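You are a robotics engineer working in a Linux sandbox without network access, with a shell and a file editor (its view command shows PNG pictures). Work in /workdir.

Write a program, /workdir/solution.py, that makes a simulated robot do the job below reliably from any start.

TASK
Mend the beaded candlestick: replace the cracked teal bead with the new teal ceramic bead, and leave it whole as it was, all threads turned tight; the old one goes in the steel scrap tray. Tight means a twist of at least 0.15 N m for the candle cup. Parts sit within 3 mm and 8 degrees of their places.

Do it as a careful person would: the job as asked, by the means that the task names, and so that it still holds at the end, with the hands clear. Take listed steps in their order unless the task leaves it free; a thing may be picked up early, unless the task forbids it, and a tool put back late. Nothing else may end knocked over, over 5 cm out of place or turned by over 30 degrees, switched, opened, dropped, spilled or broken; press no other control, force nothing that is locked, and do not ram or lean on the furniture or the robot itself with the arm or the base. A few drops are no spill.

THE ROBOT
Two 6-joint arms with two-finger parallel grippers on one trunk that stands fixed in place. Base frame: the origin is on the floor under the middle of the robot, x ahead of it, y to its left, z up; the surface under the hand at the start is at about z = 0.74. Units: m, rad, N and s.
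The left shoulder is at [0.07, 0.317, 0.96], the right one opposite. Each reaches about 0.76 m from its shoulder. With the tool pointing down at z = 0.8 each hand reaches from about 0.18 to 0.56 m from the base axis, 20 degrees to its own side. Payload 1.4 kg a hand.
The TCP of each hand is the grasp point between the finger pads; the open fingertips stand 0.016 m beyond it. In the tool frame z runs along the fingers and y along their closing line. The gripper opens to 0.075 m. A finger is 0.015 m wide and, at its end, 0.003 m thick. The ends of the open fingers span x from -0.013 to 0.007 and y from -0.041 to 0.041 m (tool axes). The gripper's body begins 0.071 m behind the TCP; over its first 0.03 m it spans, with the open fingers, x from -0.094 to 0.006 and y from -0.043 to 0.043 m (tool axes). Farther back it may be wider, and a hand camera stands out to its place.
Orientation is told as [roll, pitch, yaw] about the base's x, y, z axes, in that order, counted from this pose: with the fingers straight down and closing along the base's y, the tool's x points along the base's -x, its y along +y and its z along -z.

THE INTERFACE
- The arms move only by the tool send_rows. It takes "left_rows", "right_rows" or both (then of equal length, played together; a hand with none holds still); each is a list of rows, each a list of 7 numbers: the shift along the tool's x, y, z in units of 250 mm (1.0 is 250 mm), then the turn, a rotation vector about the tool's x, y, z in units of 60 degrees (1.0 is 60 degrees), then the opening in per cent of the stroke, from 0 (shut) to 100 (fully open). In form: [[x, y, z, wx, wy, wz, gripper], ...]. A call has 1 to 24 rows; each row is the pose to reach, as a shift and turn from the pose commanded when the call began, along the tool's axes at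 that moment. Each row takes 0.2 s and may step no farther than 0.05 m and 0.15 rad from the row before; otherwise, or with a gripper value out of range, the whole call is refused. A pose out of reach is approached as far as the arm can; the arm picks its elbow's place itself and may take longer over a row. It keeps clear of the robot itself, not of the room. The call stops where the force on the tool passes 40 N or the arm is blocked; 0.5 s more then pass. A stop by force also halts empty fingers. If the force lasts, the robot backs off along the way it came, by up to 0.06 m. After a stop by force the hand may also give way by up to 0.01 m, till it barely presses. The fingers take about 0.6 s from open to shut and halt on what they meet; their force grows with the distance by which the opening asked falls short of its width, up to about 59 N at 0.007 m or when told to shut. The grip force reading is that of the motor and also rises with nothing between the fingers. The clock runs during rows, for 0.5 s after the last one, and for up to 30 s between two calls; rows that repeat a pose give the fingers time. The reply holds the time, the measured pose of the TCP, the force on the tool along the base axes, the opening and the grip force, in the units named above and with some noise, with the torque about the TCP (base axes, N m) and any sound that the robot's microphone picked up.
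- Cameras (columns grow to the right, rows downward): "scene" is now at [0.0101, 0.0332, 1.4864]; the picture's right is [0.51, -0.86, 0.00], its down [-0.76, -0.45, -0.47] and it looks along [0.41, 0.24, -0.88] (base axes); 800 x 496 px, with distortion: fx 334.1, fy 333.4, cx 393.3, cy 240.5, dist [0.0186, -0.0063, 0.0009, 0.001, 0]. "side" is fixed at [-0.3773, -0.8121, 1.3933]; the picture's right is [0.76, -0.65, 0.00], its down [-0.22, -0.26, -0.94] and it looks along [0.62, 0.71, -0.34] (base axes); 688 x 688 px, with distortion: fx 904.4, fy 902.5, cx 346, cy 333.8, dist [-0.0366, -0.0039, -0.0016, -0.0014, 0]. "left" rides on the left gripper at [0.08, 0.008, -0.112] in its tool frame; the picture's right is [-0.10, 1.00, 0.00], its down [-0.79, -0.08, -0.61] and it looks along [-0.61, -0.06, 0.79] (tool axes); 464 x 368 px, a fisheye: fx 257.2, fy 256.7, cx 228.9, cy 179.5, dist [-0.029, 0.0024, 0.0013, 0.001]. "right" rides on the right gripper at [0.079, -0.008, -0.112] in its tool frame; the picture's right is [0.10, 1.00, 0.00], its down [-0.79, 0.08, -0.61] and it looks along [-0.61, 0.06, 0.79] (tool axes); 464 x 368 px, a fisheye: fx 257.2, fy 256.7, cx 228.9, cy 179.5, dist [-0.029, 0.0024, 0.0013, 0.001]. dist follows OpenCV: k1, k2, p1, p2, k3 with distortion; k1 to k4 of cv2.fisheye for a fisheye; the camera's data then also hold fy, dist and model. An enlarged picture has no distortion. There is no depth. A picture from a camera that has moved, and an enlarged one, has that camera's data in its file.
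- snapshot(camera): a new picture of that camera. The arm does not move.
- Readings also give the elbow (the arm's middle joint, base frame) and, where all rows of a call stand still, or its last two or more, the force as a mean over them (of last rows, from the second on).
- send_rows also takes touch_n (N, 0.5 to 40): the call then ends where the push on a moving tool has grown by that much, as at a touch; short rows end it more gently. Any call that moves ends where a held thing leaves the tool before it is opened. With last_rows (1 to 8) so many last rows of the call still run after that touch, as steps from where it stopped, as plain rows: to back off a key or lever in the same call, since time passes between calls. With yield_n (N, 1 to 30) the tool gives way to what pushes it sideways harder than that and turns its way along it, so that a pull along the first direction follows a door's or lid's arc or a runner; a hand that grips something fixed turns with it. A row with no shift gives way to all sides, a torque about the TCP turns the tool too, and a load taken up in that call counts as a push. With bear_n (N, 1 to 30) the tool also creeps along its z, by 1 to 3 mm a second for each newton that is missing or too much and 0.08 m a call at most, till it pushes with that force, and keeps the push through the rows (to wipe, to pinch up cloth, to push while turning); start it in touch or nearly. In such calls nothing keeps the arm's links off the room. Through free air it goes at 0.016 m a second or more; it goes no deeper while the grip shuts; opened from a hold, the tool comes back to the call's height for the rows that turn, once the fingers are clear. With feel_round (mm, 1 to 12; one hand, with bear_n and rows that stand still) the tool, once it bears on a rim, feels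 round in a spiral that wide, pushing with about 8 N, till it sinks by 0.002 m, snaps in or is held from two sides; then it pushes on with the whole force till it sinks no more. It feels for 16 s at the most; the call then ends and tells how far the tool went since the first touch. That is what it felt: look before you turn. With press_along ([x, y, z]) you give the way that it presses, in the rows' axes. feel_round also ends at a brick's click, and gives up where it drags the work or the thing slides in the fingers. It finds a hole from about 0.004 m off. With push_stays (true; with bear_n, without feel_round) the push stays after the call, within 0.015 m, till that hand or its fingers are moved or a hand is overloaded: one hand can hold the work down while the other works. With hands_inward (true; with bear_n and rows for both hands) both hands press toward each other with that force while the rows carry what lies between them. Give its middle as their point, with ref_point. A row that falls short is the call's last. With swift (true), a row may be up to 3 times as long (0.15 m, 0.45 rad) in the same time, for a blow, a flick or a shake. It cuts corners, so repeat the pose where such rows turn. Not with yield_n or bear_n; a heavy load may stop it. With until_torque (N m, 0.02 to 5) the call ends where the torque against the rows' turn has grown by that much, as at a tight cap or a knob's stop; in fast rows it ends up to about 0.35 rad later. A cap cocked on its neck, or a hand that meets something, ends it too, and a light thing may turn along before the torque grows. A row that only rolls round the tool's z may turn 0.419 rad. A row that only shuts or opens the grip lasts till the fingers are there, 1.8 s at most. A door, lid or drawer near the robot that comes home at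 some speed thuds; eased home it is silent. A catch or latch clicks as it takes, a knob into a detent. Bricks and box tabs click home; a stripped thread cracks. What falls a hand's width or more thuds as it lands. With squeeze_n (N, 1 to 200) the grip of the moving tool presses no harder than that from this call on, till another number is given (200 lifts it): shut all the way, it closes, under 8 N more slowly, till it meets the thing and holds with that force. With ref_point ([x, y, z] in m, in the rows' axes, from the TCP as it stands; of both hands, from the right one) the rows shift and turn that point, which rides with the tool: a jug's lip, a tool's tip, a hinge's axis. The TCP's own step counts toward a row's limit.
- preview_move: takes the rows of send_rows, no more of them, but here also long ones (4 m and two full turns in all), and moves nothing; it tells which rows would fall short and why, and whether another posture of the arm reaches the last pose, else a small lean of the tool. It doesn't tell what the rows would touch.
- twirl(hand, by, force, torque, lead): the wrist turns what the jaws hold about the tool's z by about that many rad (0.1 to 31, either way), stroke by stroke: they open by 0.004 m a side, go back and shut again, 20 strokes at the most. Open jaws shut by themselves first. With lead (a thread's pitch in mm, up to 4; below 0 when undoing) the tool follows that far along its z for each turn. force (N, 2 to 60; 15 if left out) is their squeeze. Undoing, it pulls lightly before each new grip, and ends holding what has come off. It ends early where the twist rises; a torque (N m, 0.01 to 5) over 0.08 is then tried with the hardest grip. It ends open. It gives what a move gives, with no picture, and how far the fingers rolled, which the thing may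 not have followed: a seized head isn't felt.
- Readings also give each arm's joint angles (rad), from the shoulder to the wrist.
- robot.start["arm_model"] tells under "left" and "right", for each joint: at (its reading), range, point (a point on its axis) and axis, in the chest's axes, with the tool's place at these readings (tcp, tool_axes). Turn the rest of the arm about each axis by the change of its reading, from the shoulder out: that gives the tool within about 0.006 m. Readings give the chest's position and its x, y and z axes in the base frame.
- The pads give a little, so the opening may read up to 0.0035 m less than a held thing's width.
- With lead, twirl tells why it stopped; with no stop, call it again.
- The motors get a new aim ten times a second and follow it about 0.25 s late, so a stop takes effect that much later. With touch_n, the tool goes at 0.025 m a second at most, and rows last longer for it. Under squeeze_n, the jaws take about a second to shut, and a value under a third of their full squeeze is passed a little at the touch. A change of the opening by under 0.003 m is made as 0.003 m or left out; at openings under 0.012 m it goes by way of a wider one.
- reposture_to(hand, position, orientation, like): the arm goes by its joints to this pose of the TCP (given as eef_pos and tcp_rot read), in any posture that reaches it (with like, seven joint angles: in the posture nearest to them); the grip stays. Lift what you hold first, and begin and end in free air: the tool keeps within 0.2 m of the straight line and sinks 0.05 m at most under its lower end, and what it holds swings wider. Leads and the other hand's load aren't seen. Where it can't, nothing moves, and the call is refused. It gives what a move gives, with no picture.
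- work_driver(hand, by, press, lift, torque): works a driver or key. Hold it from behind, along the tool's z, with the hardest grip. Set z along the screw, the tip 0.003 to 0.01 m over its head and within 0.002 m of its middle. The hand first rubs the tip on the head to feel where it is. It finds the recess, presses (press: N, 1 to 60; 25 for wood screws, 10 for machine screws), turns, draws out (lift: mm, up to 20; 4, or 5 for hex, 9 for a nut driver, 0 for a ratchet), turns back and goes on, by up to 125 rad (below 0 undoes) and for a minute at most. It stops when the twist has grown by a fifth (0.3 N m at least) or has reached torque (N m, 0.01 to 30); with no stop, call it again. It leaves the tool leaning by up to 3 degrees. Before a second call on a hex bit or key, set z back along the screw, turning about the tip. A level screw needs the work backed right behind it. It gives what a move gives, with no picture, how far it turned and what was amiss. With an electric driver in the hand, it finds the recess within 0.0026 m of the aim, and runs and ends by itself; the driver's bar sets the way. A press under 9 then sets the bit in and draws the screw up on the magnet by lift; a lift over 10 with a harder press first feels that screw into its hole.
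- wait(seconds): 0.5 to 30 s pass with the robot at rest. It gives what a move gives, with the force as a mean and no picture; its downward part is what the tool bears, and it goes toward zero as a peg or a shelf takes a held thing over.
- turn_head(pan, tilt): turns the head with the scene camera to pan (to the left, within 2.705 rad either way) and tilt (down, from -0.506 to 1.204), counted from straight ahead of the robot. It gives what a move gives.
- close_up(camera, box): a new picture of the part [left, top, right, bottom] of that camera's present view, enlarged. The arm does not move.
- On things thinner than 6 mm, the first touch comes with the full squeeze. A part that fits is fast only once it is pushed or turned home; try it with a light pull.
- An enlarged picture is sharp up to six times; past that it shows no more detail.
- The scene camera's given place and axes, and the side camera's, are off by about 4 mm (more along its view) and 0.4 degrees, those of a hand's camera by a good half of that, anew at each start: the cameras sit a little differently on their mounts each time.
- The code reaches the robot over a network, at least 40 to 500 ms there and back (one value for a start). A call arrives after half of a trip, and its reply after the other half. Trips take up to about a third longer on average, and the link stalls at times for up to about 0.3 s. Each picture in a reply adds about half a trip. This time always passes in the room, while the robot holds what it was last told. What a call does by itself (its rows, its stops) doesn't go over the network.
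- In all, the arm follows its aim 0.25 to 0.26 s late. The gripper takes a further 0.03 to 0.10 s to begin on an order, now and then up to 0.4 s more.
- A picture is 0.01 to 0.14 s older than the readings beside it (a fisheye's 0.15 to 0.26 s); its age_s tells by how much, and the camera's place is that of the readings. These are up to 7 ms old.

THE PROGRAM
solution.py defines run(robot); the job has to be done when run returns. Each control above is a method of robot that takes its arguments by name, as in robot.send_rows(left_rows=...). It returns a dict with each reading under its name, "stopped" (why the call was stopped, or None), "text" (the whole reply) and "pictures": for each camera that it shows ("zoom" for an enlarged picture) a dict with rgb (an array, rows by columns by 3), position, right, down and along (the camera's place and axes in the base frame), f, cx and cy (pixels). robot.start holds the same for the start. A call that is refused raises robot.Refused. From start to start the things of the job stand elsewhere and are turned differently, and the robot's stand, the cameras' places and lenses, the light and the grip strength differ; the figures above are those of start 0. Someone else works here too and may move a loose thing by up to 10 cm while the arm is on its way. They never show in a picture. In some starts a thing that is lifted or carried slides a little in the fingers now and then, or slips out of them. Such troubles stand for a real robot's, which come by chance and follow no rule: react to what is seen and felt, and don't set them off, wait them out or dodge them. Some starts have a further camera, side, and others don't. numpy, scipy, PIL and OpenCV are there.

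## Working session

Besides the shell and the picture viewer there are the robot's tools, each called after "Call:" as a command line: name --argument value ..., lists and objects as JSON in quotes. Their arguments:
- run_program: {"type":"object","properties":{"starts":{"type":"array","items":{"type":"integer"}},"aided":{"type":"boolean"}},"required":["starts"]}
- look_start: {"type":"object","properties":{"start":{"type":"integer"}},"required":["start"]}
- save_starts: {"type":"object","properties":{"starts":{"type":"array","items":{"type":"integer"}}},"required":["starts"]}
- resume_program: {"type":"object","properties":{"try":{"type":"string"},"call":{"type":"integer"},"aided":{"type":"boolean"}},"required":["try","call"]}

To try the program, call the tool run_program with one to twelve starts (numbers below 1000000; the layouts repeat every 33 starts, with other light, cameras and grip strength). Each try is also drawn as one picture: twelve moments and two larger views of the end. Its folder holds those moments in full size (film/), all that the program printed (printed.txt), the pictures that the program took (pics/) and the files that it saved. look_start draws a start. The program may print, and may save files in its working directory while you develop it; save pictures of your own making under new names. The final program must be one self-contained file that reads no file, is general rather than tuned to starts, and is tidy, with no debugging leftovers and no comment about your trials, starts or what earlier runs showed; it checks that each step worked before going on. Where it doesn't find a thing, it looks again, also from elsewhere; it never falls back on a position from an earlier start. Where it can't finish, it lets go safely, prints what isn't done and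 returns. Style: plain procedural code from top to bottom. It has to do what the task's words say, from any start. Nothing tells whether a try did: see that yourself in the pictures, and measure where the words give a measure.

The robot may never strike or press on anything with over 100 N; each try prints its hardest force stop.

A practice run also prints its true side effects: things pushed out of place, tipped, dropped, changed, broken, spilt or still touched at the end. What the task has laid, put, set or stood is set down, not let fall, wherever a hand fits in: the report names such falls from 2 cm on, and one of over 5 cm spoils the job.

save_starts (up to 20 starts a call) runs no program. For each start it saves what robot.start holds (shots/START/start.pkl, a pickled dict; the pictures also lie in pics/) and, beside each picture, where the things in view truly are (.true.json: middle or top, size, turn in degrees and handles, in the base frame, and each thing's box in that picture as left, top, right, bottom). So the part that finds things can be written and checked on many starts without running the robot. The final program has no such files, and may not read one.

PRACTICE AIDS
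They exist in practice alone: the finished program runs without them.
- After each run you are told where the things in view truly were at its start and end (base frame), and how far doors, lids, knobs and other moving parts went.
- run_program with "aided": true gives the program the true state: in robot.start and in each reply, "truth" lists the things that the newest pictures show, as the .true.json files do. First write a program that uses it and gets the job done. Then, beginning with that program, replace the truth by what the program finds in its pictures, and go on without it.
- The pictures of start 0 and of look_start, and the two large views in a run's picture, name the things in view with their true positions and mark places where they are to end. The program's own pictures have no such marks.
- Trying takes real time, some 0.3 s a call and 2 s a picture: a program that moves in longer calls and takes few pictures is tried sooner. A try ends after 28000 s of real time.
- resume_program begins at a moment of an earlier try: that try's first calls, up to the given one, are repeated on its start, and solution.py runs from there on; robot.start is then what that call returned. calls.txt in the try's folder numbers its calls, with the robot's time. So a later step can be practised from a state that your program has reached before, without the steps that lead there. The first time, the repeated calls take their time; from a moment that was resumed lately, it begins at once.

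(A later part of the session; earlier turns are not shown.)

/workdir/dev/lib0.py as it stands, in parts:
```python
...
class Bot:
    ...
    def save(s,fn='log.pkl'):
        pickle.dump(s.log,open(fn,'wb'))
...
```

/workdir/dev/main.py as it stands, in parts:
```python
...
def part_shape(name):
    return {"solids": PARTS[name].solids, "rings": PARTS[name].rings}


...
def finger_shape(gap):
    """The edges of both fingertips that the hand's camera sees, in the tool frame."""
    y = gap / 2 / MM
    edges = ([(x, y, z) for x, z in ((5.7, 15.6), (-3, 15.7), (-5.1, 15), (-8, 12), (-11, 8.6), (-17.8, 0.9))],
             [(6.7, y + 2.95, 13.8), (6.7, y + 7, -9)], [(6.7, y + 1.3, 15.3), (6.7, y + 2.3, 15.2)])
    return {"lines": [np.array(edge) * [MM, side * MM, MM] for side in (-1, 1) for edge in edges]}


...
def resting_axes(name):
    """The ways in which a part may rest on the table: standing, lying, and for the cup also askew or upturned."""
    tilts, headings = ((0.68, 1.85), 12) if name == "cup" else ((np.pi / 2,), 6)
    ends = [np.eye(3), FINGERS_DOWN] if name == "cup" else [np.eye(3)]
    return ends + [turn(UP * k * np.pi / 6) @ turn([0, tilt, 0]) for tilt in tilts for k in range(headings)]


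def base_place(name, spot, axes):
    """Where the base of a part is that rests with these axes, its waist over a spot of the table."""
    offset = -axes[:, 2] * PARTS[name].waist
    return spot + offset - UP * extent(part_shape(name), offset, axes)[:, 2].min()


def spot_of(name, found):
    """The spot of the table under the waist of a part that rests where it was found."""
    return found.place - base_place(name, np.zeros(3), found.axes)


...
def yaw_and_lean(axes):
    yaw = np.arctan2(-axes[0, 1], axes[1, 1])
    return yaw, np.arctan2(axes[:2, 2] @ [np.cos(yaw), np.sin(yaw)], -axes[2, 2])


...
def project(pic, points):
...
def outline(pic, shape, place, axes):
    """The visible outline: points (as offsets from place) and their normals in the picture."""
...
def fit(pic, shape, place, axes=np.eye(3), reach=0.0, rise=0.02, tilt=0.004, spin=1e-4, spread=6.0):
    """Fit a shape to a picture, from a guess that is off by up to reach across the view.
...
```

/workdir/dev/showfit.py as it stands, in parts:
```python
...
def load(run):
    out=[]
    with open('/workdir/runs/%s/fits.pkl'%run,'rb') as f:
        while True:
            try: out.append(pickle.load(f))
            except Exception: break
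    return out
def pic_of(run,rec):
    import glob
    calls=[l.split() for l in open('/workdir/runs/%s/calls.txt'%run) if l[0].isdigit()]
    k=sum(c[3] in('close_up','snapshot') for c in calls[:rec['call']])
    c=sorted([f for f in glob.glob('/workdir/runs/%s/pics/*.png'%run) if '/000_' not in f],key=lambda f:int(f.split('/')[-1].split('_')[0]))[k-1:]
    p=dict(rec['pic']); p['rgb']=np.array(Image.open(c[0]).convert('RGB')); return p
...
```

```bash
cd /workdir/dev; cat > t_rest.py <<'EOF'
import sys,time,numpy as np
from showfit import *
import dbg; dbg.LOG=open('/dev/null','w')
cases=[('023_start4',448,'cup'),('023_start4',465,'cup'),('023_start4',482,'cup'),('023_start4',499,'cup'),('023_start4',520,'cup'),('023_start5',211,'old')]
cache={}
for run,call,name in cases:
    if run not in cache: cache={run:load(run)}
    recs=[r for r in cache[run] if r['call']==call]; p=pic_of(run,recs[0]); spot=recs[0]['guess']
    print(run,call,name,'px/mm %.1f'%(p['f']/np.linalg.norm(spot-p['position'])/1000), 'size',p['rgb'].shape)
    for spread in (6,10,16,24):
      for rise in (0.002,0.008):
        t=time.time(); F=[M.fit(p,M.part_shape(name),M.base_place(name,spot,ax),ax,0.025,rise,tilt=0.03 if abs(ax[2,2])>.99 else .2,spread=spread) for ax in M.resting_axes(name)]
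        F.sort(key=lambda f:-f.score); G=[M.fit(p,M.part_shape(name),f.place,f.axes,0.004,rise,tilt=.1,spread=spread) for f in F[:3]]; g=max(G,key=lambda f:f.score)
        print('  ',spread,rise,' '.join('%.2f'%f.score for f in F[:4]),np.round(F[0].axes[:,2],2),'again %.2f'%g.score,np.round(g.axes[:,2],2),np.round(M.spot_of(name,g)*1000,1),'%.1fs'%(time.time()-t))
EOF
python3 t_rest.py
```

```text
023_start4 448 cup px/mm 3.1 size (464, 464, 3)
   6 0.002 0.25 0.22 0.21 0.20 [ 0.01  0.   -1.  ] again 0.26 [ 0.01  0.03 -1.  ] [509.5 268.4 738. ] 1.5s
   6 0.008 0.24 0.22 0.22 0.22 [ 0.  0. -1.] again 0.24 [ 0.01 -0.04 -1.  ] [509.7 268.1 736.1] 1.4s
   10 0.002 0.66 0.25 0.22 0.22 [-0.23  0.93 -0.3 ] again 0.66 [-0.23  0.93 -0.3 ] [510.8 265.9 737.8] 1.5s
   10 0.008 0.66 0.23 0.22 0.21 [-0.23  0.93 -0.3 ] again 0.66 [-0.23  0.93 -0.3 ] [510.8 265.9 737.7] 1.5s
   16 0.002 0.66 0.65 0.25 0.22 [-0.23  0.93 -0.3 ] again 0.66 [-0.23  0.93 -0.3 ] [510.8 265.9 737.8] 1.6s
   16 0.008 0.66 0.66 0.22 0.22 [-0.23  0.93 -0.3 ] again 0.67 [-0.23  0.93 -0.3 ] [510.8 265.9 737.7] 1.5s
   24 0.002 0.66 0.65 0.24 0.22 [-0.23  0.93 -0.3 ] again 0.66 [-0.23  0.93 -0.3 ] [510.8 265.9 737.8] 1.8s
   24 0.008 0.66 0.66 0.22 0.21 [-0.23  0.93 -0.3 ] again 0.66 [-0.23  0.93 -0.3 ] [510.8 265.9 737.7] 1.8s
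023_start4 465 cup px/mm 3.1 size (464, 464, 3)
   6 0.002 0.24 0.23 0.21 0.21 [-0.    0.01 -1.  ] again 0.25 [ 0.01  0.01 -1.  ] [510.2 270.  736.9] 1.3s
   6 0.008 0.26 0.23 0.22 0.22 [ 0.    0.01 -1.  ] again 0.29 [ 0.01  0.03 -1.  ] [509.3 268.  737.7] 1.2s
   10 0.002 0.65 0.24 0.22 0.21 [-0.23  0.93 -0.3 ] again 0.65 [-0.23  0.93 -0.3 ] [510.5 266.  737.8] 1.5s
   10 0.008 0.65 0.26 0.22 0.21 [-0.23  0.93 -0.3 ] again 0.65 [-0.23  0.93 -0.3 ] [510.5 266.  737.8] 1.5s
   16 0.002 0.65 0.65 0.22 0.21 [-0.23  0.93 -0.3 ] again 0.66 [-0.23  0.93 -0.3 ] [510.5 266.  737.8] 1.6s
   16 0.008 0.66 0.65 0.23 0.23 [-0.23  0.93 -0.3 ] again 0.66 [-0.23  0.93 -0.3 ] [510.5 265.9 737.8] 1.6s
   24 0.002 0.65 0.64 0.26 0.22 [-0.23  0.93 -0.3 ] again 0.66 [-0.23  0.93 -0.3 ] [510.5 266.  737.8] 1.8s
   24 0.008 0.65 0.65 0.24 0.23 [-0.23  0.93 -0.3 ] again 0.65 [-0.23  0.93 -0.3 ] [510.5 265.9 737.8] 1.8s
023_start4 482 cup px/mm 3.6 size (464, 464, 3)
   6 0.002 0.20 0.19 0.18 0.17 [-0.06  0.95 -0.32] again 0.33 [-0.19  0.92 -0.36] [509.8 270.5 738.7] 1.5s
   6 0.008 0.22 0.19 0.18 0.18 [-0.08  0.94 -0.34] again 0.47 [-0.22  0.91 -0.36] [510.2 270.9 738.9] 1.5s
   10 0.002 0.46 0.18 0.18 0.18 [-0.22  0.91 -0.35] again 0.46 [-0.23  0.91 -0.36] [510.2 270.7 738.5] 1.7s
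   10 0.008 0.47 0.20 0.19 0.19 [-0.23  0.91 -0.36] again 0.47 [-0.23  0.91 -0.36] [510.2 271.  738.9] 1.7s
   16 0.002 0.61 0.21 0.19 0.18 [-0.23  0.93 -0.29] again 0.62 [-0.23  0.93 -0.29] [510.5 269.2 738.3] 1.9s
   16 0.008 0.62 0.21 0.20 0.19 [-0.23  0.93 -0.29] again 0.62 [-0.23  0.93 -0.29] [510.5 269.2 738.2] 1.9s
   24 0.002 0.62 0.61 0.30 0.18 [-0.23  0.93 -0.29] again 0.62 [-0.23  0.93 -0.29] [510.5 269.2 738.3] 2.1s
   24 0.008 0.62 0.61 0.31 0.19 [-0.23  0.93 -0.29] again 0.62 [-0.23  0.93 -0.29] [510.5 269.2 738.2] 2.1s
023_start4 499 cup px/mm 3.1 size (464, 464, 3)
   6 0.002 0.24 0.23 0.22 0.21 [ 0.01 -0.66  0.75] again 0.26 [ 0.01  0.02 -1.  ] [510.2 270.4 736.9] 1.5s
   6 0.008 0.25 0.24 0.24 0.23 [ 0.  0. -1.] again 0.28 [-0.01  0.03 -1.  ] [509.9 268.1 737.5] 1.5s
   10 0.002 0.67 0.23 0.22 0.21 [-0.23  0.93 -0.3 ] again 0.67 [-0.23  0.93 -0.3 ] [510.8 266.2 737.7] 1.5s
   10 0.008 0.67 0.25 0.24 0.22 [-0.23  0.93 -0.3 ] again 0.67 [-0.23  0.93 -0.3 ] [510.8 266.2 737.6] 1.6s
   16 0.002 0.67 0.66 0.24 0.21 [-0.23  0.93 -0.3 ] again 0.67 [-0.23  0.93 -0.3 ] [510.8 266.2 737.7] 1.8s
   16 0.008 0.67 0.67 0.24 0.24 [-0.23  0.93 -0.3 ] again 0.67 [-0.23  0.93 -0.3 ] [510.8 266.2 737.7] 1.8s
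   24 0.002 0.66 0.65 0.27 0.24 [-0.23  0.93 -0.3 ] again 0.67 [-0.23  0.93 -0.3 ] [510.8 266.2 737.6] 1.9s
   24 0.008 0.67 0.66 0.25 0.23 [-0.23  0.93 -0.3 ] again 0.67 [-0.23  0.93 -0.3 ] [510.8 266.2 737.6] 1.9s
023_start4 520 cup px/mm 4.3 size (464, 464, 3)
   6 0.002 0.17 0.15 0.14 0.13 [ 0.83  0.51 -0.22] again 0.30 [ 0.85  0.49 -0.22] [452.8 238.3 739.5] 1.6s
   6 0.008 0.18 0.15 0.15 0.13 [ 0.83  0.51 -0.21] again 0.30 [ 0.85  0.48 -0.23] [452.6 238.2 741.2] 1.6s
   10 0.002 0.18 0.15 0.15 0.14 [ 0.85  0.44 -0.3 ] again 0.27 [ 0.81  0.5  -0.31] [454.4 238.7 738.5] 1.7s
   10 0.008 0.18 0.15 0.15 0.15 [ 0.84  0.45 -0.31] again 0.29 [ 0.79  0.52 -0.33] [455.2 239.1 735.4] 1.7s
   16 0.002 0.29 0.15 0.14 0.13 [ 0.85  0.48 -0.24] again 0.29 [ 0.85  0.48 -0.24] [453.  238.6 739.5] 1.8s
   16 0.008 0.28 0.15 0.15 0.14 [ 0.81  0.53 -0.24] again 0.25 [ 0.79  0.55 -0.27] [454.6 238.6 734.7] 1.9s
   24 0.002 0.29 0.14 0.13 0.13 [ 0.85  0.48 -0.24] again 0.27 [ 0.81  0.5  -0.3 ] [454.5 238.6 738.8] 1.9s
   24 0.008 0.28 0.15 0.14 0.14 [ 0.81  0.53 -0.24] again 0.24 [ 0.79  0.55 -0.27] [454.7 238.8 734.2] 1.9s
023_start5 211 old px/mm 3.9 size (464, 464, 3)
   6 0.002 0.25 0.24 0.23 0.20 [-0.01  1.    0.01] again 0.32 [ 0.01 -0.    1.  ] [473.9  80.9 739.1] 0.3s
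   6 0.008 0.64 0.32 0.29 0.28 [0. 0. 1.] again 0.64 [ 0.02 -0.    1.  ] [477.3  77.5 730.3] 0.3s
   10 0.002 0.26 0.25 0.25 0.24 [ 0.87  0.44 -0.23] again 0.27 [ 0.86  0.44 -0.24] [472.5  80.4 734.9] 0.4s
   10 0.008 0.65 0.37 0.33 0.33 [0. 0. 1.] again 0.65 [ 0.02 -0.    1.  ] [477.3  77.5 730.3] 0.4s
   16 0.002 0.25 0.24 0.24 0.23 [-0.82  0.58 -0.03] again 0.26 [-0.02  1.   -0.  ] [470.5  80.1 739.5] 0.4s
   16 0.008 0.65 0.38 0.37 0.34 [0. 0. 1.] again 0.65 [ 0.02 -0.    1.  ] [477.3  77.5 730.3] 0.4s
   24 0.002 0.26 0.24 0.24 0.23 [-0.8   0.6  -0.03] again 0.27 [ 0.81  0.5  -0.31] [473.1  79.1 734.1] 0.4s
   24 0.008 0.64 0.38 0.38 0.33 [0. 0. 1.] again 0.65 [ 0.02 -0.    1.  ] [477.3  77.5 730.3] 0.4s
```

```bash
cd /workdir/dev; grep -aE '^ *(20[7-9]|21[0-1]|22[3-5]) ' ../runs/023_start5/calls.txt | cut -c1-260; grep -a -A12 '^== pick old left \[489' ../runs/023_start5/log.txt | tail -10 | cut -c1-200; python3 - <<'EOF'
from showfit import *
import glob,json
R=load('023_start5')
for call in (211,225):
    r=[r for r in R if r['call']==call][0]; p=r['pic']
    print(call,np.round(p['position']*1000,1),np.round(p['hand'][0]*1000,1),np.round(p['along'],3),p.get('age_s'),np.round(M.yaw_and_lean(p['hand'][1]),2))
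EOF
```

```text
207 386.3 s close_up
208 387.3 s close_up
209 393.9 s send_rows
210 394.8 s send_rows
211 395.4 s close_up
223 418.4 s send_rows
224 419.5 s send_rows
225 420.2 s close_up
   rests old [-0. -0.  1.] s0.67 h0.50 | [ 0.98 -0.02 -0.19] s0.50 h0.00 | [ 0.86  0.49 -0.14] s0.30 h0.07 | [ 0.45  0.89 -0.  ] s0.31 h0.03 || up s0.67 h0.50
   is old score 0.67 colour 0.99
   at [489.1  70.3 741.3] [-0. -0.  1.]
    #226 t422 l p[491.8  69.9 818.1] e[ 4.4 -0.5  0.8] a1.3 y-5 F[-3  1  0] Tz0.01 g61.4/0   
    #227 t423 l p[489.4  71.3 781.2] e[2.  0.8 3.6] a0.1 y-6 F[-6  2  1] Tz0.00 g61.4/0   
    #228 t424 l p[487.4  71.3 776.8] e[-0.1  0.9 -0.8] a0.2 y-6 F[-2  1  0] Tz-0.03 g61.4/0   
   at [490.9  67.5 742.2] [-0.02 -0.01  1.  ]
   is old score 0.54 colour 0.98
    #230 t425 l p[489.1  69.  766.9] e[-0.   1.4  0.5] a0.3 y-6 F[-7  3  0] Tz-0.01 g61.4/0   
    #231 t427 l p[489.8  67.9 766.3] e[ 0.7 -1.1 -0.6] a0.3 y-6 F[-6  4  0] Tz-0.05 g41.8/37 {'squeeze_n': 40}  
211 [411.9 118.2 917.7] [488.8  65.3 823.9] [ 0.607 -0.398 -0.688] 0.234 [-0.5   0.15]
225 [393.1  84.  912.9] [482.6  65.2 817.3] [ 0.701 -0.13  -0.701] 0.227 [-0.1   0.13]
```

```bash
cd /workdir/dev; grep -a -B3 -A3 '#209' ../runs/023_start5/log.txt | cut -c1-220;  grep -a -n 'TRUE cracked' ../runs/023_start5/log.txt | head -20; grep -a -n -E '#(209|223) ' ../runs/023_start5/log.txt | cut -c1-30; python3 - <<'EOF'
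from showfit import *
R=load('023_start5'); T=[]
for call in (211,225):
    r=[r for r in R if r['call']==call][0]; p=pic_of('023_start5',r); im=p['rgb'].copy()
    tcp,ax,gap=p['hand']
    for l in M.finger_shape(gap)['lines']: cv2.polylines(im,[np.int32(M.project(p,l@ax.T+tcp))],False,(0,255,0),1)
    c=np.array([[-1,-1],[1,-1],[1,1],[-1,1]])*[.055,.065]+[.59,-.05+.005]
    cv2.polylines(im,[np.int32(M.project(p,np.c_[c,[.76]*4]))],True,(255,0,0),1)
    o,_=M.outline(p,M.part_shape('old'),np.array([.489,.068,.74]),np.eye(3))
    for u,v in M.project(p,o+[.489,.068,.74]): cv2.circle(im,(int(u),int(v)),1,(255,0,0),-1)
    T.append(im)
Image.fromarray(np.hstack(T)).save('m.png')
EOF
```

```text
   is old score 0.69 colour 0.98
spot old [490.  66. 740.] 2 [488.6  65.2 740. ]
== pick old left [489.  65. 740.] [-0.5   0.15] [0. 0. 1.]
    #209 t394 l p[479.7  65.  822.6] e[-7.4 -1.1 -1.4] a1.5 y-29 F[-4  2  0] Tz0.04 g61.4/0   
    #210 t395 l p[488.8  65.3 823.9] e[ 1.7 -0.7 -0.1] a0.3 y-29 F[ 4 -2  0] Tz0.02 g61.4/0   
   rests old [-0. -0.  1.] s0.24 h0.50 | [-0.01  1.    0.01] s0.25 h0.07 | [ 0.88  0.48 -0.06] s0.23 h0.00 | [0.52 0.85 0.  ] s0.19 h0.05 || up s0.24 h0.50
   is old score 0.24 colour 0.95
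11:      TRUE cracked teal bead [0.451 0.18  0.814] tilt 0 yaw -99.0
47:      TRUE cracked teal bead [0.422 0.178 0.814] tilt 0 yaw -99.0
354:      TRUE cracked teal bead [0.489 0.063 0.755] tilt 180 yaw -63.0
421:      TRUE cracked teal bead [ 0.401 -0.055  0.807] tilt 179 yaw -34.0
433:      TRUE cracked teal bead [ 0.47  -0.012  0.755] tilt 180 yaw -33.0
479:      TRUE cracked teal bead [ 0.427 -0.131  0.936] tilt 158 yaw 28.0
483:      TRUE cracked teal bead [ 0.587 -0.053  0.818] tilt 157 yaw 36.0
495:      TRUE cracked teal bead [ 0.592 -0.052  0.759] tilt 180 yaw 35.0
377:    #209 t394 l p[479.7  6
406:    #223 t418 l p[465.5  7
```

View /workdir/dev/m.png

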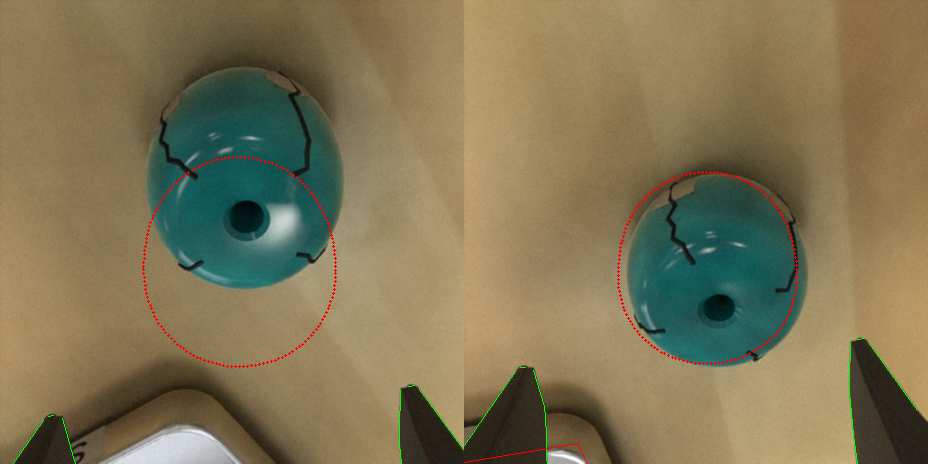

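```bash
cd /workdir; wc -l dev/src/*.py; cat dev/build.sh; cat dev/dbg.py; cat dev/src/1_head.py
```

```text
  189 dev/src/1_head.py
  210 dev/src/2_vision.py
  350 dev/src/3_arms.py
  278 dev/src/4_bench.py
  550 dev/src/5_steps.py
 1577 total
#!/bin/sh
# build.sh [final]: join the sources; final strips the development lines
cd /workdir/dev; cat src/[1-9]*.py > main.py
if [ "$1" = final ]; then grep -v '#DEV$' main.py > ../solution.py; else cp main.py ../solution.py; fi
python3 -m py_compile ../solution.py && wc -l ../solution.py
"""Development logging only."""
import numpy as np, cv2, os, sys, pickle, time
cv2.setNumThreads(1)
LIVE=os.path.exists('.link')
LOG=open('log.txt','w') if LIVE else sys.stdout
FITS=open('fits.pkl','wb') if LIVE else None
np.set_printoptions(suppress=True,linewidth=200,precision=4)
N=dict(calls=0,pics=0,t=0,last={},fit=0); T0=time.time(); KEEP=[]
def log(*a): print(*a,file=LOG,flush=True)
def called(job,control,reply):
    if time.time()-T0>4500 or reply.get('t',0)>3000: log('WATCHDOG'); raise SystemExit('watchdog')
    N['calls']+=1; N['t']=reply.get('t',0); N['pics']+=len(reply.get('pictures') or {})
    for p in (reply.get('pictures') or {}).values(): p['call']=N['calls']
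    if reply.get('pictures'):
        for t in reply.get('truth') or []:
            if 'centre' not in t: continue
            k=t['name']+(' hi' if t['name']=='brass spacer' and not 0.79<t['centre'][2]<0.796 else ''); v=(np.array(t['centre']),t['tilt'],t['yaw']); o=N['last'].get(k)
            if o is None or np.linalg.norm(v[0]-o[0])>0.006 or abs(v[1]-o[1])>2 or (k in('candlestick foot','candle cup') and abs(v[2]-o[2])>4):
                log('      TRUE',k,v[0],'tilt',v[1],'yaw',v[2]); N['last'][k]=v
def moved(arm,now,goal,reply,options):
    p,R=now; n=arm.name; extra=[l for l in reply['text'].split('\n') if not l.startswith(('left','right','chest','head','t:','stopped','truth'))]
    log('    #%d t%.0f %s p%s e%s a%.1f y%.0f F%s Tz%.2f g%.1f/%.0f %s %s %s'%(N['calls'],N['t'],n[0],np.round(p*1000,1),np.round((p-goal[0])*1000,1),np.degrees(np.linalg.norm(R[:,2]-goal[1][:,2])),np.degrees(np.arctan2(-R[0,1],R[1,1])),np.round(reply[n+'_wrist_force']).astype(int),reply[n+'_wrist_torque'][2],reply[n+'_finger_gap']*1000,reply[n+'_finger_force'],options or '',(reply['stopped'] or '')[:300],extra or ''))
    if np.linalg.norm(p-goal[0])>0.015: log('  TEXT',[l for l in reply['text'].split('\n') if not l.startswith(('left_','right_','chest','head','t:','truth'))])
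def fitted(pic,shape,guess,guess_axes,found,pixels,worth,reach,rise,tilt):
    rec=dict(call=pic.get('call'),pic={k:v for k,v in pic.items() if isinstance(k,str) and k!='rgb'},shape=shape,guess=guess,guess_axes=guess_axes,place=found.place,axes=found.axes,score=found.score,pixels=pixels.astype(np.float32),worth=worth.astype(np.float32),reach=reach,rise=rise,tilt=tilt)
    if FITS: pickle.dump(rec,FITS); FITS.flush()
    else: KEEP.append(rec)
def rested(name,fits,holes,merits):
    k=np.argsort(merits)[::-1][:4]
    log('   rests',name,' | '.join('%s s%.2f h%.2f'%(np.round(fits[i].axes[:,2],2),fits[i].score,holes[i]) for i in k),'|| up s%.2f h%.2f'%(fits[0].score,holes[0]))
DROPS={'cup':1,'white':1,'red':1,'spacer':1,'old':1}
def begin(job,g):
    """development only: let go of parts in the air to practise the recovery"""
    if not DROPS: return
    travel=g['travel']; left=dict(DROPS); g['MOST_MISHAPS']=30; g['MOST_STEPS']=120
    def dropping(arm,tcp,axes,gap=None):
        if arm.held and left.get(arm.held,0)>0 and g['apart'](tcp,job.stick)>0.05 and g['pose'](arm)[0][2]>job.table+0.15:
            left[arm.held]-=1; p,R=g['pose'](arm); rng=np.random.default_rng(int(job.now['t']*10))
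            d=np.r_[(tcp-p)[:2],0]; d*=min(1,0.13/np.linalg.norm(d)); y=g['yaw_and_lean'](R)[0]
            g['move'](arm,p+d,g['facing'](y,rng.uniform(.1,.5)),0.02)
            g['move'](arm,p+d-[0,0,rng.uniform(.03,.1)],None,0.02)
            log('   (test drop)'); g['play'](arm,[g['pose'](arm)]*3,[.075]*3); g['play'](arm,[g['pose'](arm)]*5,[0.]*5)
        return travel(arm,tcp,axes,gap)
    g['travel']=dropping
def surveyed(job,v):
    bench=job.bench.room>0; o=v.top.copy(); o[~bench]=o[~bench]//2+np.uint8([0,0,100]); o[bench&~v.wood]=o[bench&~v.wood]//2+np.uint8([127,0,127])
    for x,y,h in job.bench.tall: cv2.circle(o,(int(round((y+.7)/.0025)),int(round((x-.15)/.0025))),1,(255,int(255*(1-h/.27)),0),-1)
    N['map']=o[::-1,::-1]
    if LIVE: cv2.imwrite('map%d.png'%N['calls'],np.r_[v.top[::-1,::-1],o[::-1,::-1]][...,::-1]); log('survey real %.0f cpu %.0f'%(time.time()-T0,time.process_time()))
def aftermath(job,g):
    try:
        for a in job.arms: g['call'](job,'snapshot',camera=a.name)
        if not any(a.held for a in job.arms): g['survey'](job)
    except Exception as e: log('aftermath',e)

MEASURE=True
def measure_twist(job,arm,g):
    if not MEASURE: return
    h=g['regrip_cup'](arm,-0.3); tcp=g['pose'](arm)[0]; T=[]
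    g['play'](arm,[g['pose'](arm)]*8,bear_n=18)
    for k in range(14):
        p,R=g['pose'](arm); y=g['yaw_and_lean'](R)[0]
        r=g['call'](job,'send_rows',**{arm.name+'_rows':[[0,0,0,0,0,-0.07,0]]*3}); T.append((round(np.degrees(g['yaw_and_lean'](g['pose'](arm)[1])[0]),1),r[arm.name+'_wrist_torque'][2],r[arm.name+'_wrist_force'][2]))
    log('UNDO',' '.join('%.0f:%.2f(%.0f)'%t for t in T))
    g['play'](arm,[g['pose'](arm)]*5,bear_n=1)
    g['release'](arm,0.047); g['move'](arm,job.stick+g['UP']*0.21)
    g['screw_tight'](arm)
"""Mend the beaded candlestick: swap its cracked teal bead for the new one and screw the cup tight.

The head camera maps the bench. The hand cameras place each part exactly, by fitting its known
outline to the edges in an enlarged picture. Lengths are in m, except in the outlines (mm).
"""
import time
from types import SimpleNamespace

import cv2
import numpy as np
from scipy.spatial.transform import Rotation
import sys; sys.path.insert(0, '/workdir/dev'); import dbg  #DEV

MM = 0.001
UP = np.array([0.0, 0.0, 1.0])
FINGERS_DOWN = np.diag([-1.0, 1.0, -1.0])
JOINTS = [0, 1, 3, 4, 5, 6]   # the readings that belong to real joints
STROKE = 0.075                # of the gripper
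FINGERTIP = 0.0155            # beyond the TCP
PALM = 0.0615                 # free depth behind the TCP

FOOT_TOP = 0.022
ROD_TOP = 0.154
THREAD_START = 0.149          # height of the cup's base where it takes the thread
PITCH = 0.001
TRAY = np.array([0.13, 0.11, 0.02])
BROKEN = ["blue", "spacer", "old", "spacer", "red", "white", "cup"]
MENDED = ["blue", "spacer", "new", "spacer", "red", "white", "cup"]

WORK_RADIUS = 0.395           # within this, an upright hand reaches over the rod
CRUISE = 0.21                 # height of the TCP over the table that clears the candlestick
LOW = 0.085                   # the same where nothing tall is in the way
HOVER = 0.06                  # of the hand over the place where it grips
TWISTS = (0.0, 0.4, -0.4, 0.8, -0.8, 1.2, -1.2, 1.55, -1.55)   # wrist rolls to choose from
LEANS = (0.0, 0.15, 0.3, 0.45, 0.6)                            # outward leans of the fingers
SWINGS = LEANS + (-0.15, -0.3, -0.45, -0.6)
HALF_TWIST = 1.8              # wrist roll to either side in a screwing stroke
BEAD_SQUEEZE = 40             # N
CUP_SQUEEZE = 50              # N
TIGHT = 0.45                  # N m as read, which includes the wrist's friction
STANDING = 0.35               # a part tilted by less than this stands on its end
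MOST_STEPS = 60
MOST_MISHAPS = 12

CELL = 0.0025
GRID = np.dstack(np.meshgrid(np.arange(0.15, 0.92, CELL), np.arange(-0.7, 0.75, CELL), indexing="ij"))
CIRCLE = np.stack([f(np.linspace(0, 2 * np.pi, 96, endpoint=False)) for f in (np.cos, np.sin)], 1)


class Mishap(Exception):
    """A step failed in a way that a new look and another try may mend."""


class Stuck(Exception):
    """The job cannot go on."""


# ---------------------------------------------------------------- shapes
# A shape has solids (profiles of radius and height, turned about z), rings (radius, height),
# lines (3-D polylines) and hiders (solids that only cover the rest).

def bead(colour, radius, height, side, end, tip, rings=()):
    """A barrel-shaped bead; tip is how high above its base the fingertips take it."""
    a = np.linspace(-np.pi / 2, np.pi / 2, 25)
    profile = np.c_[radius * np.abs(np.cos(a)) ** (2 / side),
                    height / 2 * (1 + np.sign(a) * np.abs(np.sin(a)) ** (2 / end))]
    return SimpleNamespace(colour=colour, width=2 * radius * MM, radius=radius * MM, height=height * MM,
                           waist=height / 2 * MM, tip=tip * MM, solids=[profile * MM],
                           rings=[np.array(ring) * MM for ring in rings])


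PARTS = {
    "blue": bead("blue", 19.7, 25, 6.4, 2.2, 4),
    "spacer": bead("brass", 13.4, 12, 4.0, 2.7, 2, rings=[(4.8, 11.9), (4.8, 0.1)]),
    "old": bead("teal", 21.6, 31, 6.2, 2.7, 8),
    "new": bead("teal", 21.6, 31, 6.2, 2.7, 12),
    "red": bead("red", 17.6, 23, 6.5, 2.35, 3.5),
    "white": bead("white", 14.08, 18, 5.2, 3.6, 2.5),
    "cup": SimpleNamespace(
        colour="brass", width=29.5 * MM, radius=23.5 * MM, height=38 * MM, waist=12 * MM, tip=17.5 * MM,
        solids=[np.array(p) * MM for p in ([(8.9, 0), (8.9, 12)], [(21.8, 10.5), (23.5, 13)],
                                           [(14.4, 10.5), (14.4, 37)], [(15.5, 36), (15.5, 38)])],
        rings=[np.array((10.9, 38)) * MM]),
}
FOOT = [np.array(p) * MM for p in ([(49.95, 1.5), (49.95, 8)], [(43, 11.2), (39.8, 13.5), (18, 18.1)],
                                   [(18, 18.1), (14, 22)])]
ROD = np.array([(2.5, 22), (2.5, 153), (1.6, 154)]) * MM


def seat(stack):
    """Height over the table at which the next part would sit on this stack."""
    return FOOT_TOP + sum(PARTS[name].height for name in stack)


def raised(solids, height):
    return [s + [0, height] for s in solids]


def part_shape(name):
    return {"solids": PARTS[name].solids, "rings": PARTS[name].rings}


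def stick_shape(stack, with_beads=False):
    """The candlestick. Its beads have play on the rod, so for exact work they only hide things."""
    beads = [s for i, name in enumerate(stack) if name != "cup"
             for s in raised(PARTS[name].solids, seat(stack[:i]))]
    shape = {"solids": FOOT + [ROD], "rings": []}
    if "cup" in stack:
        shape = {"solids": FOOT + raised(PARTS["cup"].solids, seat(stack[:-1])),
                 "rings": raised(PARTS["cup"].rings, seat(stack[:-1]))}
    if with_beads:
        return {**shape, "solids": shape["solids"] + beads}
    return {**shape, "hiders": [s + [1.5 * MM, 0] for s in beads]}


def finger_shape(gap):
    """The edges of both fingertips that the hand's camera sees, in the tool frame."""
    y = gap / 2 / MM
    edges = ([(x, y, z) for x, z in ((5.7, 15.6), (-3, 15.7), (-5.1, 15), (-8, 12), (-11, 8.6), (-17.8, 0.9))],
             [(6.7, y + 2.95, 13.8), (6.7, y + 7, -9)], [(6.7, y + 1.3, 15.3), (6.7, y + 2.3, 15.2)])
    return {"lines": [np.array(edge) * [MM, side * MM, MM] for side in (-1, 1) for edge in edges]}


def surface(profile, circle=CIRCLE):
    """Points all over the solid that a profile sweeps."""
    heights = np.repeat(profile[:, None, 1:], len(circle), 1)
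    return np.concatenate([profile[:, None, :1] * circle, heights], 2).reshape(-1, 3)


def extent(shape, place, axes=np.eye(3)):
    points = [surface(s, CIRCLE[::6]) for s in shape.get("solids", [])] + shape.get("lines", [])
    return np.concatenate(points) @ axes.T + place


def tilt_of(name, axis):
    """How far a part with this axis is from standing. A bead stands on either end."""
    return np.arccos(np.clip(axis[2] if name == "cup" else abs(axis[2]), -1, 1))


def resting_axes(name):
    """The ways in which a part may rest on the table: standing, lying, and for the cup also askew or upturned."""
    tilts, headings = ((0.68, 1.85), 12) if name == "cup" else ((np.pi / 2,), 6)
    ends = [np.eye(3), FINGERS_DOWN] if name == "cup" else [np.eye(3)]
    return ends + [turn(UP * k * np.pi / 6) @ turn([0, tilt, 0]) for tilt in tilts for k in range(headings)]


def base_place(name, spot, axes):
    """Where the base of a part is that rests with these axes, its waist over a spot of the table."""
    offset = -axes[:, 2] * PARTS[name].waist
    return spot + offset - UP * extent(part_shape(name), offset, axes)[:, 2].min()


def spot_of(name, found):
    """The spot of the table under the waist of a part that rests where it was found."""
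    return found.place - base_place(name, np.zeros(3), found.axes)


def width_across(name, part_axes, tool):
    """How wide a part is between the fingers: at its usual grip if it stands, else over all."""
    if tilt_of(name, part_axes[:, 2]) < STANDING:
        return PARTS[name].width
    return np.ptp(extent(part_shape(name), np.zeros(3), part_axes) @ tool[:, 1])


# ---------------------------------------------------------------- rotations

def turn(vector):
    return cv2.Rodrigues(np.asarray(vector, float))[0]


def turn_of(axes):
    return Rotation.from_matrix(axes).as_rotvec()


def facing(yaw, lean=0.0):
    """Tool axes with the fingers down, leaning out by lean toward the heading yaw."""
    return turn(UP * yaw) @ FINGERS_DOWN @ turn([0, -lean, 0])


def yaw_and_lean(axes):
    yaw = np.arctan2(-axes[0, 1], axes[1, 1])
    return yaw, np.arctan2(axes[:2, 2] @ [np.cos(yaw), np.sin(yaw)], -axes[2, 2])


def apart(a, b):
    """Distance along the table."""
    return np.linalg.norm((np.asarray(a)[..., :2] - np.asarray(b)[..., :2]), axis=-1)
```

```bash
cd /workdir; cat dev/src/2_vision.py
```

```text
# ---------------------------------------------------------------- pictures

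def camera_axes(pic):
    return np.array([pic["right"], pic["down"], pic["along"]], float)


def project(pic, points):
    x = (np.asarray(points, float) - pic["position"]) @ camera_axes(pic).T
    if pic.get("model") == "fisheye":
        r = np.hypot(x[..., 0], x[..., 1]) + 1e-12
        angle = np.arctan2(r, x[..., 2])
        u = x[..., :2] * (angle * np.polyval([*pic["dist"][::-1], 1], angle ** 2) / r)[..., None]
    else:
        u = x[..., :2] / np.maximum(x[..., 2:], 1e-3)
        if "dist" in pic:
            k1, k2, p1, p2, k3 = pic["dist"]
            a, b, r2 = u[..., 0], u[..., 1], (u ** 2).sum(-1)
            gain = np.polyval([k3, k2, k1, 1], np.minimum(r2, 4))
            u = np.stack([a * gain + 2 * p1 * a * b + p2 * (r2 + 2 * a * a),
                          b * gain + p1 * (r2 + 2 * b * b) + 2 * p2 * a * b], -1)
    return u * [pic["f"], pic.get("fy", pic["f"])] + [pic["cx"], pic["cy"]]


def sample(image, pixels):
    pixels = pixels.astype(np.float32)
    return cv2.remap(image, pixels[..., 0], pixels[..., 1], cv2.INTER_LINEAR)


def tints(rgb):
    """Log ratios of blue to green and of green to red, and the brightness."""
    r, g, b = np.moveaxis(np.asarray(rgb, np.float32) + 4, -1, 0)
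    return np.log(b / g), np.log(g / r), r + g + b


def has_colour(rgb, colour):
    blue, green, light = tints(rgb)
    return {"teal": (green > 0.25) & (blue < 0.25),
            "blue": (green > -0.3) & (blue > 0.3),
            "red": (green < -0.65) & (blue > -0.45),
            "white": (np.abs(green) < 0.3) & (np.abs(blue + 0.1) < 0.3) & (light > 200),
            "brass": (green > -0.75) & (green < 0.05) & (blue < -0.55)}[colour]


def in_view(pic, points):
    """Which points lie inside the picture, and not behind the hand that carries the camera."""
    pixels = project(pic, points)
    seen = ((pixels > 3) & (pixels < np.array(pic["rgb"].shape[1::-1]) - 4)).all(1)
    if "hand" in pic:
        tcp, axes, gap = pic["hand"]
        eye, ends = (pic["position"] - tcp) @ axes / MM, (points - tcp) @ axes / MM
        ray = ends - eye
        across = np.where(np.abs(ray[:, 1]) < 1e-6, 1e-6, ray[:, 1])
        for depth in (-0.7, 1.5, 4, 7, 11, 15):
            share = (np.sign(across) * (gap / 2 / MM + depth) - eye[1]) / across
            x, _, z = (eye + ray * share[:, None]).T
            seen &= ~((share < 1) & (x < 8) & (z < 17) & (x - z > -21) & (depth < 4.5 + 0.18 * (15.5 - z)))
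        seen &= eye[0] + ray[:, 0] * (-PALM / MM - eye[2]) / np.maximum(ray[:, 2], 1e-6) > 8
    return seen


def covered(points, eye, solids):
    """Which points (in the shape's frame) lie behind its solids."""
    way = eye - points
    way /= np.linalg.norm(way, axis=1)[:, None]
    steps = np.r_[np.arange(1, 30, 1.0), np.arange(30, 170, 2.0)] * MM
    trail = points[:, None] + way[:, None] * steps[:, None]
    radius, hidden = np.hypot(trail[..., 0], trail[..., 1]), np.zeros(len(points), bool)
    for s in solids:
        hidden |= (radius < np.interp(trail[..., 2], s[:, 1], s[:, 0], left=0, right=0) - 0.25 * MM).any(1)
    return hidden


def space_out(points, pixels, spacing):
    """Points evenly spaced along a polyline in the picture, with the line's normals there."""
    edges = np.diff(pixels, axis=0)
    lengths = np.linalg.norm(edges, axis=1) + 1e-9
    run_up = np.r_[0, np.cumsum(lengths)]
    at = np.arange(min(spacing, run_up[-1]) / 2, run_up[-1] - 1e-3, max(spacing, run_up[-1] / 200))
    i = np.searchsorted(run_up, at, side="right") - 1
    share = ((at - run_up[i]) / lengths[i])[:, None]
    return points[i] * (1 - share) + points[i + 1] * share, np.c_[edges[i, 1], -edges[i, 0]] / lengths[i, None]


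def outline(pic, shape, place, axes):
    """The visible outline: points (as offsets from place) and their normals in the picture."""
    pieces = []
    for profile in shape.get("solids", []) + [ring[None] for ring in shape.get("rings", [])]:
        points = surface(profile)
        pixels = project(pic, points @ axes.T + place)
        hull = cv2.convexHull(pixels.astype(np.float32), returnPoints=False)[:, 0]
        hull = np.r_[hull, hull[0]]
        pieces.append(space_out(points[hull], pixels[hull], 4))
    for line in shape.get("lines", []):
        pieces.append(space_out(line, project(pic, line @ axes.T + place), 2))
    points, normals = map(np.concatenate, zip(*pieces))
    hidden = covered(points, (pic["position"] - place) @ axes, shape.get("solids", []) + shape.get("hiders", []))
    return points[~hidden] @ axes.T, normals[~hidden]


def gradients(pic, blur):
    if blur not in pic:
        lab = cv2.GaussianBlur(cv2.cvtColor(pic["rgb"].astype(np.float32) / 255, cv2.COLOR_RGB2Lab), (0, 0), blur)
        pic[blur] = [cv2.Sobel(lab, cv2.CV_32F, dx, 1 - dx, scale=1 / 8) for dx in (1, 0)]
    return pic[blur]


def best_shift(pic, pixels, normals, reach):
    """The shift, up to reach pixels, that lays an outline best on edges of the same direction."""
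    gx, gy = gradients(pic, 1.5)
    xx, yy, xy = (gx * gx).sum(-1), (gy * gy).sum(-1), (gx * gy).sum(-1)
    field = cv2.GaussianBlur(np.dstack([xx - yy, 2 * xy]) / (xx + yy + 1)[..., None], (0, 0), 2)
    (height, width), reach = xx.shape, int(reach)
    field = np.pad(field, ((2 * reach,) * 2, (2 * reach,) * 2, (0, 0)))
    votes = np.zeros((2 * reach + 1,) * 2, np.float32)
    for (u, v), (a, b) in zip(np.round(pixels).astype(int), normals):
        if -reach <= u < width + reach and -reach <= v < height + reach:
            window = field[v + reach:v + 3 * reach + 1, u + reach:u + 3 * reach + 1]
            votes += window @ np.float32([a * a - b * b, 2 * a * b])
    return np.array(np.unravel_index(votes.argmax(), votes.shape))[::-1] - reach


def edge_offsets(pic, pixels, normals, spread):
    """For each outline point: how far along its normal the likeliest edge lies, and how sure that is."""
    steps = np.arange(-np.ceil(2.5 * spread) - 1, np.ceil(2.5 * spread) + 1.1, 0.5)
    probes = pixels[:, None] + normals[:, None] * steps[:, None]
    tangents = np.c_[-normals[:, 1], normals[:, 0]][:, None]
    gx, gy = (sum(sample(g, probes + k * tangents) for k in (-1.5, 0, 1.5)) / 3 for g in gradients(pic, 1.0))
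    nx, ny = normals[:, None, None, 0], normals[:, None, None, 1]
    strength = np.sqrt(np.maximum(((gx * nx + gy * ny) ** 2 - 3 * (gy * nx - gx * ny) ** 2).sum(-1), 0))
    peaks = np.zeros(strength.shape, bool)
    peaks[:, 1:-1] = (strength[:, 1:-1] >= strength[:, :-2]) & (strength[:, 1:-1] > strength[:, 2:])
    worth = peaks * strength / (strength + 1.5) * np.exp(-0.5 * (steps / spread) ** 2)
    i, j = np.arange(len(pixels)), np.clip(worth.argmax(1), 1, len(steps) - 2)
    before, top, after = strength[i, j - 1], strength[i, j], strength[i, j + 1]
    fine = np.clip(0.5 * (before - after) / np.minimum(before - 2 * top + after, -1e-6), -1, 1)
    return steps[j] + 0.5 * fine, worth[i, j]


def fit(pic, shape, place, axes=np.eye(3), reach=0.0, rise=0.02, tilt=0.004, spin=1e-4, spread=6.0):
    """Fit a shape to a picture, from a guess that is off by up to reach across the view.

    rise, tilt and spin say how far its height and its turn may differ from the guess.
    """
    place, guess, guess_axes = np.array(place, float), np.array(place, float), axes
    if reach:
        offsets, normals = outline(pic, shape, place, axes)
        middle = offsets.mean(0) + place
        scale = (middle - pic["position"]) @ pic["along"] / pic["f"]
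        shift = best_shift(pic, project(pic, offsets + place), normals, min(reach / scale, 150))
        ray = middle + camera_axes(pic)[:2].T @ shift * scale - pic["position"]
        place += pic["position"] + ray * (middle[2] - pic["position"][2]) / ray[2] - middle
    prior = np.diag(1 / np.array([0.05, 0.05, rise, tilt, tilt, spin]) ** 2)
    for sigma in np.geomspace(spread, 1.2, 8):
        offsets, normals = outline(pic, shape, place, axes)
        seen = in_view(pic, offsets + place)
        if seen.sum() < 12:
            return SimpleNamespace(place=place, axes=axes, score=0.0)
        offsets, normals = offsets[seen], normals[seen]
        pixels = project(pic, offsets + place)
        misses, worth = edge_offsets(pic, pixels, normals, sigma)
        motions = (*np.eye(3), *[np.cross(axis, offsets) for axis in axes.T])
        slopes = np.stack([((project(pic, offsets + place + 1e-5 * m) - pixels) * normals).sum(1) / 1e-5
                           for m in motions], 1)
        pull, step = prior @ np.r_[guess - place, turn_of(axes.T @ guess_axes)], np.zeros(6)
        for _ in range(4):
            weights = worth / (1 + ((misses - slopes @ step) / (0.6 * sigma)) ** 2) / (10 * sigma)
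            step = np.linalg.solve(slopes.T @ (slopes * weights[:, None]) + prior,
                                   slopes.T @ (weights * misses) + pull)
        place, axes = place + step[:3], axes @ turn(step[3:])
    found = SimpleNamespace(place=place, axes=axes, score=worth.mean() * min(1, 2.5 * seen.mean()))
    dbg.fitted(pic, shape, guess, guess_axes, found, pixels, worth, reach, rise, tilt)  #DEV
    return found


def colours_at(pic, found, profile):
    """The picture's colours on circles round a part's axis."""
    return sample(pic["rgb"], project(pic, surface(np.array(profile)) @ found.axes.T + found.place)[None])


def is_part(pic, name, found, least=0.4):
    """Whether the outline fits, and the body within it has the part's colour."""
    part = PARTS[name]
    body = colours_at(pic, found, [(0.35 * part.width, 0.7 * part.height), (0.25 * part.width, 0.35 * part.height)])
    dbg.log('   is', name, 'score %.2f colour %.2f' % (found.score, has_colour(body, part.colour).mean()))  #DEV
    return found.score > least and has_colour(body, part.colour).mean() > 0.45


def hole_contrast(pic, name, found):
    """How dark a bead is where its hole should be. Its outline alone may leave two axes open."""
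    if name == "cup":
        return 0.0
    middle = PARTS[name].height / 2
    side = np.sign((pic["position"] - found.place) @ found.axes[:, 2] - middle)
    hole, face = (np.median(tints(colours_at(pic, found, [(radius, middle + side * (middle - depth))]))[2])
                  for radius, depth in ((1.5 * MM, 1.2 * MM), (7 * MM, 0.2 * MM)))
    return np.clip(1 - hole / face, 0, 0.5)


def fit_resting(pic, name, spot, reach, rise, spread=6.0):
    """Fit a loose part in each way that it may rest near a spot. Returns the best fit, or None."""
    def merit(found):
        return found.score + 0.4 * hole_contrast(pic, name, found) + 0.03 * (tilt_of(name, found.axes[:, 2]) < STANDING)

    fits = [fit(pic, part_shape(name), base_place(name, spot, axes), axes, reach, rise,
                tilt=0.03 if abs(axes[2, 2]) > 0.99 else 0.2, spread=spread) for axes in resting_axes(name)]
    dbg.rested(name, fits, [hole_contrast(pic, name, f) for f in fits], [merit(f) for f in fits])  #DEV
    best = max(fits, key=merit)
    return best if is_part(pic, name, best) else None
```

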